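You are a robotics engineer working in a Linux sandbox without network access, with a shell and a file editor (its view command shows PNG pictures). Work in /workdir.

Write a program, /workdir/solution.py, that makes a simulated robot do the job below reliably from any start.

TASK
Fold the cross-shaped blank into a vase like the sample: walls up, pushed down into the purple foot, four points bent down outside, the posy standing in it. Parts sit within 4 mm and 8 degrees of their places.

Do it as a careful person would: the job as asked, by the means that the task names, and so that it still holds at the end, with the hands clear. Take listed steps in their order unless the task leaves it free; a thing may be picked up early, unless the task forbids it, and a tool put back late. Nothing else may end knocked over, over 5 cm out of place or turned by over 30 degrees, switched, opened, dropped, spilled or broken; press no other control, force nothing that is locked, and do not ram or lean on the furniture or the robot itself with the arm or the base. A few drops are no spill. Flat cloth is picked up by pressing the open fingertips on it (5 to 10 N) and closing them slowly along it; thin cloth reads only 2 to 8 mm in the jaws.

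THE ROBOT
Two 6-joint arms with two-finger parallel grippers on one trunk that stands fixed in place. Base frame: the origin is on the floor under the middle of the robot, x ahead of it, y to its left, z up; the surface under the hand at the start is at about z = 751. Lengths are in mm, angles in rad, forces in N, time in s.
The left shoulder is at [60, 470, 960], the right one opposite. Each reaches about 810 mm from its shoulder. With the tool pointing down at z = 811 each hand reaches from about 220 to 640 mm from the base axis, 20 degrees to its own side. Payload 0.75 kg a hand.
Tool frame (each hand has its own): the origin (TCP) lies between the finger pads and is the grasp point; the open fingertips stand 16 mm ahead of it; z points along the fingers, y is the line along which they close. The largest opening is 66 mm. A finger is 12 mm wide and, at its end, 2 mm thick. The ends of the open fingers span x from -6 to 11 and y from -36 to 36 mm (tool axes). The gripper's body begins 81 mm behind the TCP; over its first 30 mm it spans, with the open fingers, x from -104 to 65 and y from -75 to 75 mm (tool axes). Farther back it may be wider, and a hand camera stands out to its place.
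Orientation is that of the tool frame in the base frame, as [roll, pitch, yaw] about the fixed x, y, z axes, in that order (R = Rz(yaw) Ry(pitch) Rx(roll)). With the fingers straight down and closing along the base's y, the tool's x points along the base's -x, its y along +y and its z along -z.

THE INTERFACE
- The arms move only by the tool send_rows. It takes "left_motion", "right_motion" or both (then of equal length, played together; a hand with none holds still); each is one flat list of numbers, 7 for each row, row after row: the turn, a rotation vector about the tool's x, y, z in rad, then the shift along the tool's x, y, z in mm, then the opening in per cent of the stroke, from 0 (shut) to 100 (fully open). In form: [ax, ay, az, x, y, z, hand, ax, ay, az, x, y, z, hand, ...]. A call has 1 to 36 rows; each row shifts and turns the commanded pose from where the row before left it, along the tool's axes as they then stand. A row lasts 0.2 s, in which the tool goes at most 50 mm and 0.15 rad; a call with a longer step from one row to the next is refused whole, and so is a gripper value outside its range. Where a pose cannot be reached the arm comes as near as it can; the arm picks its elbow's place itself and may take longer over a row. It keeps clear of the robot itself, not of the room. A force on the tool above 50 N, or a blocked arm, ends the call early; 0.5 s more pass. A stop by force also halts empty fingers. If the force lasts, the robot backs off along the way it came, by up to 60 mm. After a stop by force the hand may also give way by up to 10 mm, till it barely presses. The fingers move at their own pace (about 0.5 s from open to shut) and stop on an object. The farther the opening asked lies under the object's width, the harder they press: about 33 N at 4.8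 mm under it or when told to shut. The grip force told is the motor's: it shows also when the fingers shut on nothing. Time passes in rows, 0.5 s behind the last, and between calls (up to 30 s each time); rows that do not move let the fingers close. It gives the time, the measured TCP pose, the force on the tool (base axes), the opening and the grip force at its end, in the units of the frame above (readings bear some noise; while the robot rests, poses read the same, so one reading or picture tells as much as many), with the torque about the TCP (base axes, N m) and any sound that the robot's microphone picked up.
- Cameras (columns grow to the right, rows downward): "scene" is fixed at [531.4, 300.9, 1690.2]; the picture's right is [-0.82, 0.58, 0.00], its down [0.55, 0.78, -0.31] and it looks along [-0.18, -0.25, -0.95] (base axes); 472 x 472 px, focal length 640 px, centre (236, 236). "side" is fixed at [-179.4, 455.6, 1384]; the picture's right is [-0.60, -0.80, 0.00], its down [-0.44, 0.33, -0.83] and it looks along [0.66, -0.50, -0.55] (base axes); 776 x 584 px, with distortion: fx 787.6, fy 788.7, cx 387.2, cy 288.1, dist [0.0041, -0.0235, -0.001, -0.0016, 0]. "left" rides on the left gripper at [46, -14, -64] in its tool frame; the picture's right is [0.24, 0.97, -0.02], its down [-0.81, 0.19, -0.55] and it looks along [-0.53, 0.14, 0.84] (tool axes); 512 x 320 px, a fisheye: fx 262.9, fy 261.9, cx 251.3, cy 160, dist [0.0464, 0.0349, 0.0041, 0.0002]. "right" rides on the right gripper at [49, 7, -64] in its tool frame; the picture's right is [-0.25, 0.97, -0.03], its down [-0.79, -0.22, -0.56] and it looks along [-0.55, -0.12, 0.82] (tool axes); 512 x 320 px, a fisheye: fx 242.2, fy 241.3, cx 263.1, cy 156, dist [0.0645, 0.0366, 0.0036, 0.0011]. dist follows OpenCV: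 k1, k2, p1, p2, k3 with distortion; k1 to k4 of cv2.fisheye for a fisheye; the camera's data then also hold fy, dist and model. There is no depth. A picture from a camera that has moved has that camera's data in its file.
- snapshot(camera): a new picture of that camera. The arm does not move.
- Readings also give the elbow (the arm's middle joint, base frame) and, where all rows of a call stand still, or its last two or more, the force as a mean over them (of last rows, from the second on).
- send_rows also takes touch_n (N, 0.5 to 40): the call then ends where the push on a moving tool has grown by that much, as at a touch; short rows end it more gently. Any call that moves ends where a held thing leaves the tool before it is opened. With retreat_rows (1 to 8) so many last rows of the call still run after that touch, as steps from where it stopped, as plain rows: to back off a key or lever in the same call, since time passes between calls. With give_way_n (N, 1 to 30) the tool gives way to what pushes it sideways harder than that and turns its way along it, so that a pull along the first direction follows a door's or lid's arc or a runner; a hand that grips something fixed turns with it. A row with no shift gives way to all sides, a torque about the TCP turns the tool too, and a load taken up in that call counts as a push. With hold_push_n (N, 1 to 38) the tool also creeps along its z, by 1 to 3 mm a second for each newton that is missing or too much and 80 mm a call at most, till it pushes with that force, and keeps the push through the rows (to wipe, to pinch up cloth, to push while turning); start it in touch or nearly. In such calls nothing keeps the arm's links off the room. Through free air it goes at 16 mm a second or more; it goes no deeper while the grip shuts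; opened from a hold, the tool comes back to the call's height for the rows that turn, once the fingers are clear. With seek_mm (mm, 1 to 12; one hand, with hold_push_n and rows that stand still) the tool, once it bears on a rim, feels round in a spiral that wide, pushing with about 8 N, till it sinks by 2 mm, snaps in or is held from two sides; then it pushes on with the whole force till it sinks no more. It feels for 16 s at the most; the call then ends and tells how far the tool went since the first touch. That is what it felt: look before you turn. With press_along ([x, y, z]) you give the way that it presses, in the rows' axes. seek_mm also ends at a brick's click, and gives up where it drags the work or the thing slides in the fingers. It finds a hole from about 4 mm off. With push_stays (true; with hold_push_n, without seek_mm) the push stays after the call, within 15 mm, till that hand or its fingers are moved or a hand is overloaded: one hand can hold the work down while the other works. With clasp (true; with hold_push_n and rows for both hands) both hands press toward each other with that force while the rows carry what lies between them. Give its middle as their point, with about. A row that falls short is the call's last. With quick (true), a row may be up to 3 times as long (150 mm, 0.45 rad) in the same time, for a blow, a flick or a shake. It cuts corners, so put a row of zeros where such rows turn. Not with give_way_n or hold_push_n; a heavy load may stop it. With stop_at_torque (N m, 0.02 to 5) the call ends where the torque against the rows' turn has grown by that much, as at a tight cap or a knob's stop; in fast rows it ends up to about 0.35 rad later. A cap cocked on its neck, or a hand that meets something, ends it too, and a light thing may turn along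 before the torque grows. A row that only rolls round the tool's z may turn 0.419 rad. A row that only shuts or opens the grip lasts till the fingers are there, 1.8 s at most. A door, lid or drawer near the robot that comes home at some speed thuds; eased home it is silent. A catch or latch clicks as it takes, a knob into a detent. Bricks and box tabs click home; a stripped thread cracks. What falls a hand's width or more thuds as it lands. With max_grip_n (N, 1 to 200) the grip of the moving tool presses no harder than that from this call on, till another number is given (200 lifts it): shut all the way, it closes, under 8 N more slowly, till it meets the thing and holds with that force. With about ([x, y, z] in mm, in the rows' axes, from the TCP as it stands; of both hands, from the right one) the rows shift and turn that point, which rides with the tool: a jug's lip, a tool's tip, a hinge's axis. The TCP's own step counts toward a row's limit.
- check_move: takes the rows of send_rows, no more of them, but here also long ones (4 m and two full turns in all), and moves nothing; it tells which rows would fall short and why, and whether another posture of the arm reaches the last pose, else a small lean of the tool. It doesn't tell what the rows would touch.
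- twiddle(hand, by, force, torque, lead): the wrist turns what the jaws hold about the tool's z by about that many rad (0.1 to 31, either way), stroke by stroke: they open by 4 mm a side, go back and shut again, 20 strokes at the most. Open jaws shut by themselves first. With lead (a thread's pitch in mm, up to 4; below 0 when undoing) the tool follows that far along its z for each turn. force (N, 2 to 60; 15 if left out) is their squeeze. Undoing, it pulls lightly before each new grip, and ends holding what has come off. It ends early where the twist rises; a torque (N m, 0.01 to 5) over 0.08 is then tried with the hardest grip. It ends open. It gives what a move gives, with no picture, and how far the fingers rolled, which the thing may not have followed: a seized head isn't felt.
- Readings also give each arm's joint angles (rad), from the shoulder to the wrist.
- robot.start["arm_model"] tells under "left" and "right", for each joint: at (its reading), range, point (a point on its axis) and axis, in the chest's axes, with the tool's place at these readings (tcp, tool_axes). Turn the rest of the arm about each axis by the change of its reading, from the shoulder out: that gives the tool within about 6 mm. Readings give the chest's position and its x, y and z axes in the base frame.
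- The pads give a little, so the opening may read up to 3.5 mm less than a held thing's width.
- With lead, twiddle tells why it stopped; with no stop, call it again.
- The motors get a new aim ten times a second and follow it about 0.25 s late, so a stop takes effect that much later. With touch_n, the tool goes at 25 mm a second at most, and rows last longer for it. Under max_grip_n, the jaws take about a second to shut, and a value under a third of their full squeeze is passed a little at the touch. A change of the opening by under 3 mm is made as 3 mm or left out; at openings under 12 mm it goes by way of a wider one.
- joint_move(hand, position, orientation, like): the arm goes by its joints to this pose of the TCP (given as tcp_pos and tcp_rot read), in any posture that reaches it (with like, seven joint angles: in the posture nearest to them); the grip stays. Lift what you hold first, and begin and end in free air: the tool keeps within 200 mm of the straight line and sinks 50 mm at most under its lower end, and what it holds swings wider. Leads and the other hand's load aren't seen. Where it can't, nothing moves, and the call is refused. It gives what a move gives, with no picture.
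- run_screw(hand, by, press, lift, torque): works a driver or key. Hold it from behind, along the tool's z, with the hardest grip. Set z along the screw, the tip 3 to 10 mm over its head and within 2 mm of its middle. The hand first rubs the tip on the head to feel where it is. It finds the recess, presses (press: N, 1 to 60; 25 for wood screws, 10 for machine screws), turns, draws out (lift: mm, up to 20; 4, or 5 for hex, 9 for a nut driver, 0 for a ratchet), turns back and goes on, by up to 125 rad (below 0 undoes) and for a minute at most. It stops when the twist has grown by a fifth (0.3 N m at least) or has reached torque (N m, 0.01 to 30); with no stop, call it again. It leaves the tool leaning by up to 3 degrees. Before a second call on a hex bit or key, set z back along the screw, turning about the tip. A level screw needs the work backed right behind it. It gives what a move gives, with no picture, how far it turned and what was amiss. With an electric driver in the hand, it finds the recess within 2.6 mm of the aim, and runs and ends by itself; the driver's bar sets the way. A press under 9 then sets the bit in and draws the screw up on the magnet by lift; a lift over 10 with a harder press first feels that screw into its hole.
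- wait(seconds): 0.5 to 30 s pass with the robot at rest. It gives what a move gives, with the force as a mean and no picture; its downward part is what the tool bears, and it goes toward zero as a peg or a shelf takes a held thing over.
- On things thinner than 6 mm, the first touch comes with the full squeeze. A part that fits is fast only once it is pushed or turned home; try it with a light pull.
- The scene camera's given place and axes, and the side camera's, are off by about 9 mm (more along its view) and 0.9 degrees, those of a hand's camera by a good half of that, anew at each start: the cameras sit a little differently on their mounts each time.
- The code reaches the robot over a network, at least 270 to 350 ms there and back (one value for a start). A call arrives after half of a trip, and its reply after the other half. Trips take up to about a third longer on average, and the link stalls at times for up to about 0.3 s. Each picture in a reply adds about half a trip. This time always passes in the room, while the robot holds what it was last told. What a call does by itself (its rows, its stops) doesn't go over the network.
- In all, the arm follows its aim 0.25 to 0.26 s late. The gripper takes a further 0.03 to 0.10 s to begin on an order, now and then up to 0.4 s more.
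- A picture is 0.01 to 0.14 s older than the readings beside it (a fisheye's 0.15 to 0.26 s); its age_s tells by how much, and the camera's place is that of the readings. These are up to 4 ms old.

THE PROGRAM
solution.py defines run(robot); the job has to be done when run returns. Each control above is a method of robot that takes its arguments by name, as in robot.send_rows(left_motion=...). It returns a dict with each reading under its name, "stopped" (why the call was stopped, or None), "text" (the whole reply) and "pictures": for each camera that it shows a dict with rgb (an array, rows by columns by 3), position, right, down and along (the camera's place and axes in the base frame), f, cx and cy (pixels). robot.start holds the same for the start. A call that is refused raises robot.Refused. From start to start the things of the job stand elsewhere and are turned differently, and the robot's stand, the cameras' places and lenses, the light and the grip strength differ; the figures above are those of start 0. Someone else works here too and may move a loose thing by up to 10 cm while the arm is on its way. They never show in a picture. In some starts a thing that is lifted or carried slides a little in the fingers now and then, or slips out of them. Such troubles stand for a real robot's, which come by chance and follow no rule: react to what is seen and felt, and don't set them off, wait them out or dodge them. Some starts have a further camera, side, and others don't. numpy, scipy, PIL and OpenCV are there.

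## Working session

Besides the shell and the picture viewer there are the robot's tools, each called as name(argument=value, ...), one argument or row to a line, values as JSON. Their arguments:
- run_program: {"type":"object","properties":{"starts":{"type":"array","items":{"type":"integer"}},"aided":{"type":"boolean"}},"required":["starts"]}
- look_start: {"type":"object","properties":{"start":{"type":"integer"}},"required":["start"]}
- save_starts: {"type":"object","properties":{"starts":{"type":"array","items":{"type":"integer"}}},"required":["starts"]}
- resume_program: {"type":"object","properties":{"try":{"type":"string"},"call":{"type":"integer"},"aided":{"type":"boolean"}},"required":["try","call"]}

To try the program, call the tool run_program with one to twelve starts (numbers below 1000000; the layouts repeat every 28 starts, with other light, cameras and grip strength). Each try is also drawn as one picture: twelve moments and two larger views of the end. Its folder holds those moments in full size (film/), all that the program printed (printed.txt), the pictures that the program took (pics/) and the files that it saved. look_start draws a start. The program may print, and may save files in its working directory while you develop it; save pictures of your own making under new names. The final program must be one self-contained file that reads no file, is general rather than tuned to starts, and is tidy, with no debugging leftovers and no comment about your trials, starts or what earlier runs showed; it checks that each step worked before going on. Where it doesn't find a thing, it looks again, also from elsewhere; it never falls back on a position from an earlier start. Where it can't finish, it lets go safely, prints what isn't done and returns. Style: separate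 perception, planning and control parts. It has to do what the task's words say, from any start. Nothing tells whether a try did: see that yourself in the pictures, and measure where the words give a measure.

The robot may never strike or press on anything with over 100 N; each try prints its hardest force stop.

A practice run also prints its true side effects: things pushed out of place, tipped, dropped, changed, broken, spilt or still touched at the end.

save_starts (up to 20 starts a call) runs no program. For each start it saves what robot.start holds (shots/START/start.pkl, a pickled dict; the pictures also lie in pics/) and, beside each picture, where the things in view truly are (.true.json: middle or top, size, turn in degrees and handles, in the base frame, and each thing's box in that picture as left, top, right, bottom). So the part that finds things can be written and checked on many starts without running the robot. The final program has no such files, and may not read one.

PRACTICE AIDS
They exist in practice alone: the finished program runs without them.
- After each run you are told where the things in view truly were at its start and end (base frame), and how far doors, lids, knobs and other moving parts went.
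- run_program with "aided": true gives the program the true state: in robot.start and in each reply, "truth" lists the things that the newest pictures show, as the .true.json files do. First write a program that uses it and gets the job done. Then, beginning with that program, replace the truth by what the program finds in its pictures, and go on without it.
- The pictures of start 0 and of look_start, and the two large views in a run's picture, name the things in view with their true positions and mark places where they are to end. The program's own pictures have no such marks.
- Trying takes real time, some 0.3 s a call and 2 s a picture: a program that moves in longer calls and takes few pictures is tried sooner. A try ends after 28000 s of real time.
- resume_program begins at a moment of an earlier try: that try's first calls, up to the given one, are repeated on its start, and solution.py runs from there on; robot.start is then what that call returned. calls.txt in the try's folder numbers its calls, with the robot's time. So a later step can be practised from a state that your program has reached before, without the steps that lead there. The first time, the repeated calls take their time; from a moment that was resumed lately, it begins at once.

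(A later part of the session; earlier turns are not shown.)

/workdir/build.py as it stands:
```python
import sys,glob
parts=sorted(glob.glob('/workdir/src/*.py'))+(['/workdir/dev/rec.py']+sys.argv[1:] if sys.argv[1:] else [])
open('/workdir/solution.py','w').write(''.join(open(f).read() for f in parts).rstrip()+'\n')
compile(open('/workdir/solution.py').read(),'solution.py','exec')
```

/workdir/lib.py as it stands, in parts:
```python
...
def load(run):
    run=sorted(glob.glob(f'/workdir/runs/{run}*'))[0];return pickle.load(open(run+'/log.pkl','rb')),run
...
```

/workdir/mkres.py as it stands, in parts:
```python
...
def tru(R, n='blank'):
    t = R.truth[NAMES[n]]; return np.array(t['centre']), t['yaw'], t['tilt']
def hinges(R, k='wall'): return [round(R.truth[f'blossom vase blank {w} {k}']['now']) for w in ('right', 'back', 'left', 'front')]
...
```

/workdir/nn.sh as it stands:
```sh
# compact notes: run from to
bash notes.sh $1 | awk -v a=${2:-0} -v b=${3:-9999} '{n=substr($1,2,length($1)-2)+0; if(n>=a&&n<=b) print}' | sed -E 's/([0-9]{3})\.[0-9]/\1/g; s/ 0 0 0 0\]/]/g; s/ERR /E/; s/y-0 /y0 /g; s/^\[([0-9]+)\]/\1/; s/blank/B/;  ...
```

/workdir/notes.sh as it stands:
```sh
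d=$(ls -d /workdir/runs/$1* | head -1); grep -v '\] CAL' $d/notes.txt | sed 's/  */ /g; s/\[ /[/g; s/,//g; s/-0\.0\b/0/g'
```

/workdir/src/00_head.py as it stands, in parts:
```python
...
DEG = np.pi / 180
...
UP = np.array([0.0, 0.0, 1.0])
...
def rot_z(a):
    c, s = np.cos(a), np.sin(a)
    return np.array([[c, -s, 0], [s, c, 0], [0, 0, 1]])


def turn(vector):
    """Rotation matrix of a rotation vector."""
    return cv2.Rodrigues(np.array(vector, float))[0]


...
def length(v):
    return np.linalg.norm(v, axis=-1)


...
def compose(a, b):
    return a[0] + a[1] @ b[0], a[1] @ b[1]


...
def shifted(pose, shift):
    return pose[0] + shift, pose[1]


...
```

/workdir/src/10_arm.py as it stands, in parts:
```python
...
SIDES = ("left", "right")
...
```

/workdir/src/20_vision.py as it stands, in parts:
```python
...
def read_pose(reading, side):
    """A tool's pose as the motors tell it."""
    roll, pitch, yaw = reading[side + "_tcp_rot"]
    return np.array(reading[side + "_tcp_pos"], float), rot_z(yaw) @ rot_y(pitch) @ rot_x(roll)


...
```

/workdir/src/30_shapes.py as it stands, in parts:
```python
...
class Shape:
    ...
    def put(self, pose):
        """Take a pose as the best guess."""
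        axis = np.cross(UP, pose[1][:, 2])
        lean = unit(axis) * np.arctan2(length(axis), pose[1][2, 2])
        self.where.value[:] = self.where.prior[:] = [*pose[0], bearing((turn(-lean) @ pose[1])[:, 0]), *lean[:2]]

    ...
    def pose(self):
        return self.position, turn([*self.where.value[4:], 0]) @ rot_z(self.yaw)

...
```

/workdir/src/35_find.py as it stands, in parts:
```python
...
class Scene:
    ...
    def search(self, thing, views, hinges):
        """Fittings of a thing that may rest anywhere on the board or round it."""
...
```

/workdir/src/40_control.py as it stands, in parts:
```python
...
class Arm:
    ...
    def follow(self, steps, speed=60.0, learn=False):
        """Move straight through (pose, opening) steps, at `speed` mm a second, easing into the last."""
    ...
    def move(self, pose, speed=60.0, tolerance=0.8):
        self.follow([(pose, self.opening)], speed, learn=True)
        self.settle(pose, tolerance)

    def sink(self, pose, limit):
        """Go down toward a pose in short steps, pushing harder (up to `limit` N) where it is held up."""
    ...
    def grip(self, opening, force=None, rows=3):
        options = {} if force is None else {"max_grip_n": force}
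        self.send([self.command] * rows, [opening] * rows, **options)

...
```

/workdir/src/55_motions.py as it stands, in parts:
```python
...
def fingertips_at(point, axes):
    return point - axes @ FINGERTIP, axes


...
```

resume_program(
  try="023_start4",
  call=174,
  aided=true,
)

```text
start 4: the program ran to its end; ended at 551 s after 43 calls; force stops 0; side effects: none; picture: runs/024_start4/film.png
truly, at the start (base frame, mm): purple vase foot middle [468.0, -91.0, 778.0], turned 127.0 degrees; blossom vase blank middle [386.0, 91.0, 790.0], turned 93.0 degrees; paper posy middle [322.0, -151.0, 846.0], turned -130.0 degrees; blossom vase blank back wall middle [323.0, 87.0, 790.0], turned to -0.1 degrees (shut 90.0, open 0.0); blossom vase blank left wall middle [390.0, 28.0, 790.0], turned to -0.2 degrees (shut 90.0, open 0.0); blossom vase blank back point middle [275.0, 85.0, 790.0], turned to -0.0 degrees (shut -122.0, open 0.0); blossom vase blank right wall middle [383.0, 154.0, 790.0], turned to -0.2 degrees (shut 90.0, open 0.0); blossom vase blank front wall middle [449.0, 94.0, 790.0], turned to -0.1 degrees (shut 90.0, open 0.0); blossom vase blank left point middle [392.0, -20.0, 790.0], turned to -0.0 degrees (shut -122.0, open 0.0); blossom vase blank right point middle [381.0, 201.0, 790.0], turned to -0.0 degrees (shut -122.0, open 0.0); blossom vase blank front point middle [497.0, 96.0, 790.0], turned to -0.0 degrees (shut -122.0, open 0.0); sample vase middle [409.0, -307.0, 857.0], turned -94.0 degrees; folding board middle [373.0, -60.0, 771.0], turned -94.0 degrees; crumpled green paper ball middle [554.0, 95.0, 765.0], turned -128.0 degrees; red origami paper middle [591.0, 267.0, 752.0], its own corners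 [[513.0, 338.0, 752.0], [520.0, 188.0, 755.0], [669.0, 195.0, 752.0], [663.0, 345.0, 755.0]], 100% lying open; lilac blossom paper middle [635.0, -195.0, 753.0], its own corners [[673.0, -121.0, 752.0], [669.0, -271.0, 752.0], [669.0, -271.0, 752.0], [673.0, -121.0, 752.0]], 51% lying open
truly, at the end (base frame, mm): purple vase foot middle [436.0, -96.0, 778.0], turned 112.0 degrees; blossom vase blank middle [393.0, 103.0, 790.0], turned -13.0 degrees; paper posy middle [296.0, -188.0, 846.0], turned -131.0 degrees; blossom vase blank back point middle [419.0, 211.0, 789.0], turned to 0.0 degrees (shut -122.0, open 0.0); blossom vase blank back wall middle [408.0, 164.0, 790.0], turned to -0.7 degrees (shut 90.0, open 0.0); blossom vase blank right wall middle [440.0, 92.0, 821.0], turned to 54.4 degrees (shut 90.0, open 0.0); blossom vase blank left wall middle [351.0, 113.0, 823.0], turned to 62.4 degrees (shut 90.0, open 0.0); blossom vase blank right point middle [467.0, 86.0, 860.0], turned to -0.0 degrees (shut -122.0, open 0.0); blossom vase blank left point middle [330.0, 118.0, 866.0], turned to 0.0 degrees (shut -122.0, open 0.0); red origami paper middle [591.0, 267.0, 752.0], its own corners [[513.0, 338.0, 752.0], [520.0, 188.0, 755.0], [669.0, 195.0, 752.0], [663.0, 345.0, 755.0]], 100% lying open; blossom vase blank front wall middle [383.0, 58.0, 821.0], turned to 56.8 degrees (shut 90.0, open 0.0); crumpled green paper ball middle [554.0, 95.0, 765.0], turned -128.0 degrees; blossom vase blank front point middle [377.0, 32.0, 862.0], turned to -0.0 degrees (shut -122.0, open 0.0); folding board middle [373.0, -60.0, 771.0], turned -94.0 degrees; green origami paper middle [602.0, 471.0, 752.0], its own corners [[536.0, 554.0, 755.0], [519.0, 405.0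, 752.0], [667.0, 388.0, 755.0], [684.0, 537.0, 752.0]], 100% lying open; sample vase middle [409.0, -307.0, 857.0], turned -94.0 degrees
truly, parts that move: blossom vase blank back wall turns from 90 (shut) to 0 (open) degrees: -0.1 at the start, -1.7 to 2.8 on the way, -0.7 at the end; blossom vase blank left wall turns from 90 (shut) to 0 (open) degrees: -0.2 at the start, -0.7 to 112.4 on the way, 62.4 at the end; blossom vase blank back point turns from -122 (shut) to 0 (open) degrees: -0 at the start, -0 to -0 on the way, 0 at the end; blossom vase blank right wall turns from 90 (shut) to 0 (open) degrees: -0.2 at the start, -1.1 to 105.2 on the way, 54.4 at the end; blossom vase blank front wall turns from 90 (shut) to 0 (open) degrees: -0.1 at the start, -0.1 to 105.2 on the way, 56.8 at the end; blossom vase blank left point turns from -122 (shut) to 0 (open) degrees: -0 at the start, -0 to -0 on the way, 0 at the end; blossom vase blank right point turns from -122 (shut) to 0 (open) degrees: -0 at the start, -0 to -0 on the way, -0 at the end; blossom vase blank front point turns from -122 (shut) to 0 (open) degrees: -0 at the start, -0 to -0 on the way, -0 at the end
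fine (68,-18,g66)0/0 (70,-16,g66)0/0 (70,-11,g66)0/2 (70,-7,g66)0/3 (70,1,g58)1/6 (69,8,g50)1/9 (68,13,g39)2/10 (69,15,g27)5/11 (69,17,g15)8/12 (69,17,g15)8/12 (68,24,g0)9/15
same (69,-19,g66)0/0 (69,19,g15)4/12 (68,27,g0)5/15
fast (70,-17,g66)1/0 (68,26,g0)0/16 (68,26,g0)0/16
openlift (69,-17,g66)7/0 (78,-5,g66)6/2 (78,-5,g66)6/2 (69,27,g0)10/16
fast2 (70,-19,g66)0/0 (68,-6,g66)0/1 (68,-6,g66)0/1 (60,26,g0)4/16
```

```bash
cd /workdir && cat > dev/x2.py <<'EOF'
def trial(W, R):
    arm = W.rig.arms['right']; home = arm.pose(); z0 = tru(R, 'foot')[0][2]
    def say(): return f"h{arm.pose()[0][2] - home[0][2]:.0f},g{arm.gap:.0f}:f{tru(R, 'foot')[0][2] - z0:.0f},c{tru(R)[0][2] - tru(R, 'foot')[0][2] + 18.5:.0f},{hinges(R)}".replace(' ', '')
    def up(h): arm.follow([(shifted(home, h * UP), arm.opening)], 30)
    o = []; up(4); o.append(say())
    for g in (14, 20, 26, 32, 38, 44):
        arm.grip(g); o.append(say())
        if tru(R, 'foot')[0][2] < z0 + 1: break
    up(8); o.append(say()); up(14); o.append(say()); arm.grip(0); o.append(say()); up(25); o.append(say())
    print(*o); up(120)
    S = W.scene; S.foot.put((tru(R, 'foot')[0] - [1, 1, 17.5], S.foot.pose()[1]))
    for spin in (-45,):
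        home = shifted(fingertips_at(S.foot.position, rot_z(spin * DEG) @ home[1]), 0); o = []
        up(150); arm.move(shifted(home, 42 * UP))
        for h in (32, 28, 24, 18, 12, 4): arm.sink(shifted(home, h * UP), 15); o.append(say())
        up(150); o.append(say()); print(*o)
EOF
python mkres.py 023_start5 231 dev/x2.py
```

```text
(no output)
```

resume_program(
  try="023_start5",
  call=231,
  aided=true,
)

```text
start 5: the program ran to its end; ended at 682 s after 52 calls; force stops 0; side effects: none; picture: runs/025_start5/film.png
truly, at the start (base frame, mm): purple vase foot middle [467.0, -23.0, 766.0], turned 79.0 degrees; blossom vase blank middle [384.0, 112.0, 779.0], turned -96.0 degrees; paper posy middle [317.0, -177.0, 834.0], turned -1.0 degrees; blossom vase blank front wall middle [322.0, 118.0, 779.0], turned to -0.1 degrees (shut 90.0, open 0.0); blossom vase blank front point middle [274.0, 123.0, 778.0], turned to -0.0 degrees (shut -122.0, open 0.0); blossom vase blank right wall middle [378.0, 49.0, 778.0], turned to -0.2 degrees (shut 90.0, open 0.0); blossom vase blank left wall middle [390.0, 175.0, 778.0], turned to -0.2 degrees (shut 90.0, open 0.0); blossom vase blank back wall middle [447.0, 106.0, 779.0], turned to -0.1 degrees (shut 90.0, open 0.0); blossom vase blank right point middle [373.0, 2.0, 778.0], turned to -0.0 degrees (shut -122.0, open 0.0); blossom vase blank left point middle [395.0, 223.0, 778.0], turned to -0.0 degrees (shut -122.0, open 0.0); blossom vase blank back point middle [495.0, 101.0, 778.0], turned to -0.0 degrees (shut -122.0, open 0.0); folding board middle [374.0, -34.0, 759.0], turned -94.0 degrees; sample vase middle [409.0, -282.0, 846.0], turned -94.0 degrees; crumpled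 green paper ball middle [581.0, 159.0, 752.0], turned -47.0 degrees; cotton swab middle [686.0, 3.0, 783.0], turned -59.0 degrees; cotton swab middle [689.0, 16.0, 779.0], turned -175.0 degrees
truly, at the end (base frame, mm): purple vase foot middle [437.0, -89.0, 766.0], turned 89.0 degrees; blossom vase blank middle [437.0, -89.0, 753.0], turned 179.0 degrees; paper posy middle [300.0, -194.0, 834.0], turned 0.0 degrees; blossom vase blank front point middle [436.0, -61.0, 838.0], turned to -1.3 degrees (shut -122.0, open 0.0); blossom vase blank right point middle [404.0, -88.0, 837.0], turned to -20.1 degrees (shut -122.0, open 0.0); blossom vase blank left point middle [469.0, -90.0, 838.0], turned to -29.8 degrees (shut -122.0, open 0.0); blossom vase blank back point middle [435.0, -123.0, 837.0], turned to -31.5 degrees (shut -122.0, open 0.0); blossom vase blank right wall middle [410.0, -88.0, 790.0], turned to 88.4 degrees (shut 90.0, open 0.0); blossom vase blank front wall middle [437.0, -62.0, 790.0], turned to 89.0 degrees (shut 90.0, open 0.0); blossom vase blank back wall middle [436.0, -116.0, 790.0], turned to 88.2 degrees (shut 90.0, open 0.0); blossom vase blank left wall middle [463.0, -90.0, 791.0], turned to 88.8 degrees (shut 90.0, open 0.0); folding board middle [374.0, -34.0, 759.0], turned -94.0 degrees; sample vase middle [409.0, -282.0, 846.0], turned -94.0 degrees; lilac blossom paper middle [649.0, -124.0, 742.0], its own corners [[686.0, -49.0, 740.0], [684.0, -199.0, 740.0], [684.0, -199.0, 740.0], [686.0, -49.0, 740.0]], 51% lying open; cotton swab middle [686.0, 3.0, 783.0], turned -59.0 degrees; cotton swab middle [685.0, 8.0, 779.0], turned -84.0 degrees
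truly, parts that move: blossom vase blank front wall turns from 90 (shut) to 0 (open) degrees: -0.1 at the start, -0.5 to 105.5 on the way, 89 at the end; blossom vase blank front point turns from -122 (shut) to 0 (open) degrees: -0 at the start, -8.7 to -0 on the way, -1.3 at the end; blossom vase blank right wall turns from 90 (shut) to 0 (open) degrees: -0.2 at the start, -1.3 to 105.3 on the way, 88.4 at the end; blossom vase blank left wall turns from 90 (shut) to 0 (open) degrees: -0.2 at the start, -0.2 to 105.1 on the way, 88.8 at the end; blossom vase blank back wall turns from 90 (shut) to 0 (open) degrees: -0.1 at the start, -0.4 to 105.3 on the way, 88.2 at the end; blossom vase blank right point turns from -122 (shut) to 0 (open) degrees: -0 at the start, -43.8 to -0 on the way, -20.1 at the end; blossom vase blank left point turns from -122 (shut) to 0 (open) degrees: -0 at the start, -58.2 to -0 on the way, -29.8 at the end; blossom vase blank back point turns from -122 (shut) to 0 (open) degrees: -0 at the start, -63.4 to -0 on the way, -31.5 at the end
h5,g0:f4,c26,[78,83,83,78] h5,g12:f2,c28,[74,80,79,72] h5,g20:f0,c28,[73,77,78,68] h4,g20:f0,c28,[72,74,73,67] h4,g20:f0,c28,[71,72,70,67] h6,g0:f0,c30,[67,67,67,67] h18,g0:f0,c30,[67,67,67,67]
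h29,g0:f0,c28,[64,72,80,77] h28,g0:f0,c28,[66,72,75,75] h19,g0:f1,c18,[85,91,88,82] h16,g0:f0,c14,[86,89,90,87] h11,g0:f0,c10,[86,88,90,89] h8,g0:f1,c4,[89,88,89,89] h150,g0:f0,c6,[88,88,89,89]
```

```bash
cd /workdir && ls runs | tr '\n' ' '; grep -n -i -A22 'def press\|def push' dev/aid.py | cut -c1-170 | head -40
```

```text
003_start17 004_start0 006_start14 006_start22 006_start26 007_start0 008_start0 009_start7 010_start7 011_start7 012_start7 013_start7 014_start7 015_start7 016_start7 017_start7 018_start7 019_start7 020_start7 021_start0 021_start27 022_start1 023_start10 023_start11 023_start12 023_start13 023_start16 023_start20 023_start3 023_start4 023_start5 023_start6 023_start8 023_start9 024_start4 025_start5 
```

```bash
cd /workdir && for r in 010 011 012 013 014 015; do echo == $r; cat runs/${r}_start7/notes.txt | sed -E 's/\| +posy[^|]*//; s/\.[0-9]\b//g; s/,//g; s/ y-?[0-9]+//g' | awk 'NR%3==1' | cut -c1-140 | head -6; done
```

```text
== 010
[3] down 300 880 (np.int64(230) "the arm would meet the robot's body" array([-45.   33 141   0.    5 -45. ]))
[6] down 300 1100 every row is in reach
[9] down 200 1020 (np.int64(180) "the arm would meet the robot's body" array([-66.    8 131   0.   40 -66. ]))
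[12] down 50 950 (np.int64(230) "the arm would meet the robot's body" array([-68.   38  94   0.   46 -68. ]))
[15] fwd 300 880 (np.int64(260) 'joint 6 at its end (1 is at the shoulder)' array([-40  33 137 -23 -56  -4]))
[18] fwd 300 1100 every row is in reach
== 011
[31] [355 -62 759  -0   0.    0. ] [366  89 790  -0   0.    0. ] [ 408 -130  760.     0    0.     0. ]
[40]  err [ 1.  -1.   2] [-0 -0 -0] gap 0 F [-6 0 4] 32 strain [0.65 0.36 -0.33 0.54 -0.47 0.27]
[45] held [-0 -0 93. ]
    try: experiment(REC)
    A = Aid(R); lay(A); G = A.rig.arms['right']; f = A.foot.position
    L.swing(joint_angles('left' at(45) L.joints())); L.move(at(6) 40); R.state('over')
== 012
[31] [355 -62 759  -0   0.    0. ] [366  89 790  -0  -0.    0. ] [ 408 -130  759    0    0.     0. ]
[40]  err [ 0 -1  1] [-0 -0 -0] gap 0 F [-6 0 3] 32 strain [0.74 0.45 -0.38 0.67 0.36 0.19]
[46] held [-1 -1 93]
[56] down | blank [411 -132 808] t13 |  foot [408 -130 778] t0 | wall 0 -0 -0 -1 | point 0 -0 -0 -0
[63] go right [44 35 81  0.  63 12] room 0.56 clear 23
[71]  | blank [408 -127 797] t0 |  foot [408 -130 778] t0 | wall -0 -0 -0 -0 | point 0 -0 -0 0
== 013
[31] [355 -62 759  -0   0.    0. ] [366  89 790  -0  -0.    0. ] [ 408 -130  760.     0    0.     0. ]
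[37] Traceback (most recent call last):
         ~~~~~~~~~~^^^^^
                ~~~~~~~~^^^^^^^^^^^^^^^^^^^^^^^^^^^^^^^^^^^^^^^^^^^^^^
    ~~~~~~~~^^^^^^^^^^^^^^^^^^^^^^^^^^^^^^^^^^^^^^^^^^^^^^^^^^^^^^^^^^^^^^^^^^^^^^^^^^^^^^
<run_path>.Setback: the way of the left arm leads out of its reach
== 014
[31] [355 -62 759  -0   0.    0. ] [366  89 790  -0  -0.    0. ] [ 408 -130  760.     0    0.     0. ]
[39] top 100 | blank [370 87 792] t3 |  foot [408 -130 778] t0 | wall -0 -0 -0 96 | point 0 -0 -0 -0
  File "solution.py" line 1066 in run
  File "solution.py" line 1177 in experiment
  File "solution.py" line 1164 in fold_all
  File "solution.py" line 812 in follow
== 015
[31] [355 -62 759  -0   0.    0. ] [366  89 790  -0  -0.    0. ] [ 408 -130  760.     0    0.     0. ]
[39] top 100 | blank [368 88 791] t2 |  foot [408 -130 778] t0 | wall -0 -0 -0 97 | point 0 -0 -0 -0
[43] open | blank [368 90 790] t0 |  foot [408 -130 778] t0 | wall -0 -0 -0 49 | point 0 -0 -0 -0
[51] held [-0  0.  62]
[56] down | blank [366 90 793] t4 |  foot [408 -130 778] t0 | wall -0 0 63 47 | point 0 -0 -0 0
[66] shut | blank [364 87 797] t14 |  foot [408 -130 778] t0 | wall -0 0 54 47 | point -0 -0 -0 0
```

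```bash
cd /workdir && cat > jumps.py <<'EOF'
from lib import *
for run in sorted(glob.glob('runs/'+sys.argv[1]+'*')):
    d,p=load(run[5:]);P={};o=[];hl={}
    for i,(n,k,r) in enumerate(d):
        H={s:read_pose(r,s) for s in SIDES} if 'left_tcp_pos' in r else hl
        for t in r.get('truth') or []:
            if t['name'] in ('blossom vase blank','purple vase foot','paper posy','sample vase'):
                c=np.array(t['centre']);nm=t['name'][-5:].strip()
                if nm in P and length(c-P[nm])>(1.5 if nm=='vase' else 4):
                    near=min(length(h[s][0]-x) for h,x in ((H,c),(hl,P[nm])) for s in SIDES)
                    if near>130 or nm=='vase': o.append(f'{i}:{nm}{(c-P[nm]).astype(int).tolist()}d{near:.0f}')
                P[nm]=c
        hl=H
        x=[l for l in r.get('text','').split('\n') if re.search('sound|heard|left the|slip|thud|click',l)]
        if x: o.append(f'{i}:'+x[0][:70])
    print(run[14:],*o[:6])
EOF
python jumps.py 023 | sed 's/, / /g'; grep -c MOVED runs/023*/notes.txt | sed 's/.*start//; s/.notes.txt//' | tr '\n' ' '
```

```text
10
11
12
13 246:heard: thud 247:blank[4 -6 -38]d167
16
20
3 143:foot[57 -7 -3]d208 237:foot[4 -6 0]d212 237:posy[3 -4 0]d304 237:vase[1 -6 0]d294 465:heard: thud
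4
5 234:heard: thud
6 171:vase[0 2 0]d313 216:blank[78 -11 -21]d134 513:foot[-2 -4 -7]d144 513:blank[89 -61 -10]d136 513:heard: thud
8 143:foot[3 -5 0]d212 143:posy[2 -5 0]d362 145:vase[1 -7 0]d348 174:blank[12 72 -30]d131
9 236:heard: thud thud
10:0 11:0 12:15 13:16 16:0 20:15 3:6 4:0 5:0 6:0 8:9 9:0 
```

```bash
cd /workdir && python tr.py 023_start3 137:146 cfw;  bash nn.sh 023_start3 120 160
```

```text
137 side c[373 97 779] y-11 t0 f[418 -79 767] y-87 t0 w[0 0 61 0]
138 sl15 tip[388 148 794] g66  c[372 92 779] y-11 t0 f[418 -79 767] y-87 t0 w[0 0 61 0]
139 sl11 tip[393 160 806] g15  c[371 73 779] y-10 t14 f[418 -79 767] y-87 t0 w[0 0 60 0]
140 sl3 tip[394 160 806] g0  c[372 73 780] y-11 t14 f[418 -79 767] y-87 t0 w[0 0 60 1]
141 sl26 tip[373 104 825] g2  c[354 38 764] y-11 t12 f[418 -79 767] y-87 t0 w[0 38 60 6]
142 w c[354 38 764] y-11 t12 f[418 -79 767] y-87 t0 w[0 37 60 6]
143 sl26 tip[331 107 823] g1  c[410 96 774] y79 t15 f[475 -86 764] y-134 t8 w[0 20 60 1]
144 sl3 tip[330 107 823] g56  c[513 98 741] y99 t1 f[475 -86 764] y-134 t8 w[0 19 59 1]
145 sl10 tip[298 107 901] g56  c[513 98 741] y99 t1 f[475 -86 764] y-134 t8 w[0 19 59 1]
121 shut 0.0 31.5
133 #7 0.94 B [377 93.0 780] y78 t0.3 b[-1 60 1 0 0 0 0 1] E[4.4 -4.0 1.7] y-1 T0 B[0 61 0 0]
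137 AT left Fold [-9 33 111 -70 68 50]
140 shut 0.2 33.2
152 #8 0.87 B [518 91.4 742] y-171 t1.0 b[20 59 -1 1 -29 1 -4 0] E[5.6 -6.6 1.4] y0 T1 B[19 59 1 0 -33 0 -2 0]
152 MOVED foot [420 -84.5 750] y-178 t0.3 E[-54.5 1.6 5.0] y-44 T8
152 #9 1.00 foot [475 -92.1 747] y-135 t6.3 E[2.7 -6.2 2.0] y-1 T8
158 #10 0.84 B [518 92.2 742] y-171 t1.1 b[19 60 0 1 -31 2 -7 3] E[5.1 -5.8 1.3] y0 T1 B[19 59 1 0 -33 0 -2 0]
```

```bash
cd /workdir && cat > t.py <<'EOF'
from lib import *
for run,s,upto in (('023_start12','right',90),('023_start5','right',366)):
  d,p=load(run)
  for hyp in 'ab':
    cmd=read_pose(d[0][2],s);o=[]
    for i,(n,k,r) in enumerate(d[:upto]):
        if s+'_motion' in k:
            rows=np.reshape(k[s+'_motion'],(-1,7));m=re.search(r'out of reach.*?row (\d+)',r['text'])
            if m: rows=rows[:int(m.group(1))-1];txt=[l for l in r['text'].split('\n') if 'reach' in l]
            for row in rows: cmd=compose(cmd,(row[3:6],turn(row[:3])))
            if m and hyp=='a': cmd=read_pose(r,s)
            if m or length(cmd[0]-[290,-470,1070])<45: o.append(f'{i}{"!" if m else ""}:{(cmd[0]-read_pose(r,s)[0]).round(1).tolist()}')
    print(hyp,*o[-5:])
  print(txt)
print([j['range'] for j in d[0][2]['arm_model']['right']['joints']] if isinstance(d[0][2]['arm_model']['right'],dict) and 'joints' in d[0][2]['arm_model']['right'] else str(d[0][2]['arm_model']['right'])[:300])
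EOF
python t.py
```

```text
a 2:[-2.0, -1.3, 0.9] 37:[1.5, -2.9, 6.4] 83!:[0.0, 0.0, 0.0] 88:[-3.7, 3.0, 2.8] 89:[0.6, 4.6, 4.7]
b 2:[-2.0, -1.3, 0.9] 37:[1.5, -2.9, 6.4] 83!:[-1.3, -4.8, -3.6] 88:[-5.0, -1.6, -0.3] 89:[-0.7, -0.0, 1.6]
['right hand out of reach, approached as far as the arm can: row 1 (row 1: joint 2 at its end (1 is at the shoulder); short by 6.0 mm and 0.0 rad)']
a 107:[0.0, -1.6, 1.6] 125:[3.1, -0.4, 4.5] 355!:[0.0, 0.0, 0.0] 361:[0.9, -0.2, 4.8] 364:[5.6, 2.3, 8.0]
b 107:[0.0, -1.6, 1.6] 125:[3.1, -0.4, 4.5] 355!:[0.7, 2.1, 8.0] 361:[-3.0, -5.7, -14.0] 364:[1.7, -3.1, -10.6]
['right hand out of reach, approached as far as the arm can: row 7 (row 7: joint 2 at its end (1 is at the shoulder); short by 4.0 mm and 0.017 rad)']
{'at': [0.86725, 0.06109, 0.0, 1.41948, 0.00122, 1.68389, 0.86097], 'range': [[-3.05433, 3.05433], [-1.81514, 1.22173], [0.0, 0.0], [0.03491, 3.10669], [-3.05433, 3.05433], [-1.8326, 2.19911], [-3.05433, 3.05433]], 'point': [[60.0, -470.0, -48.0], [60.0, -470.0, 0.0], [60.0, -470.0, 0.0], [110.3, -4
```

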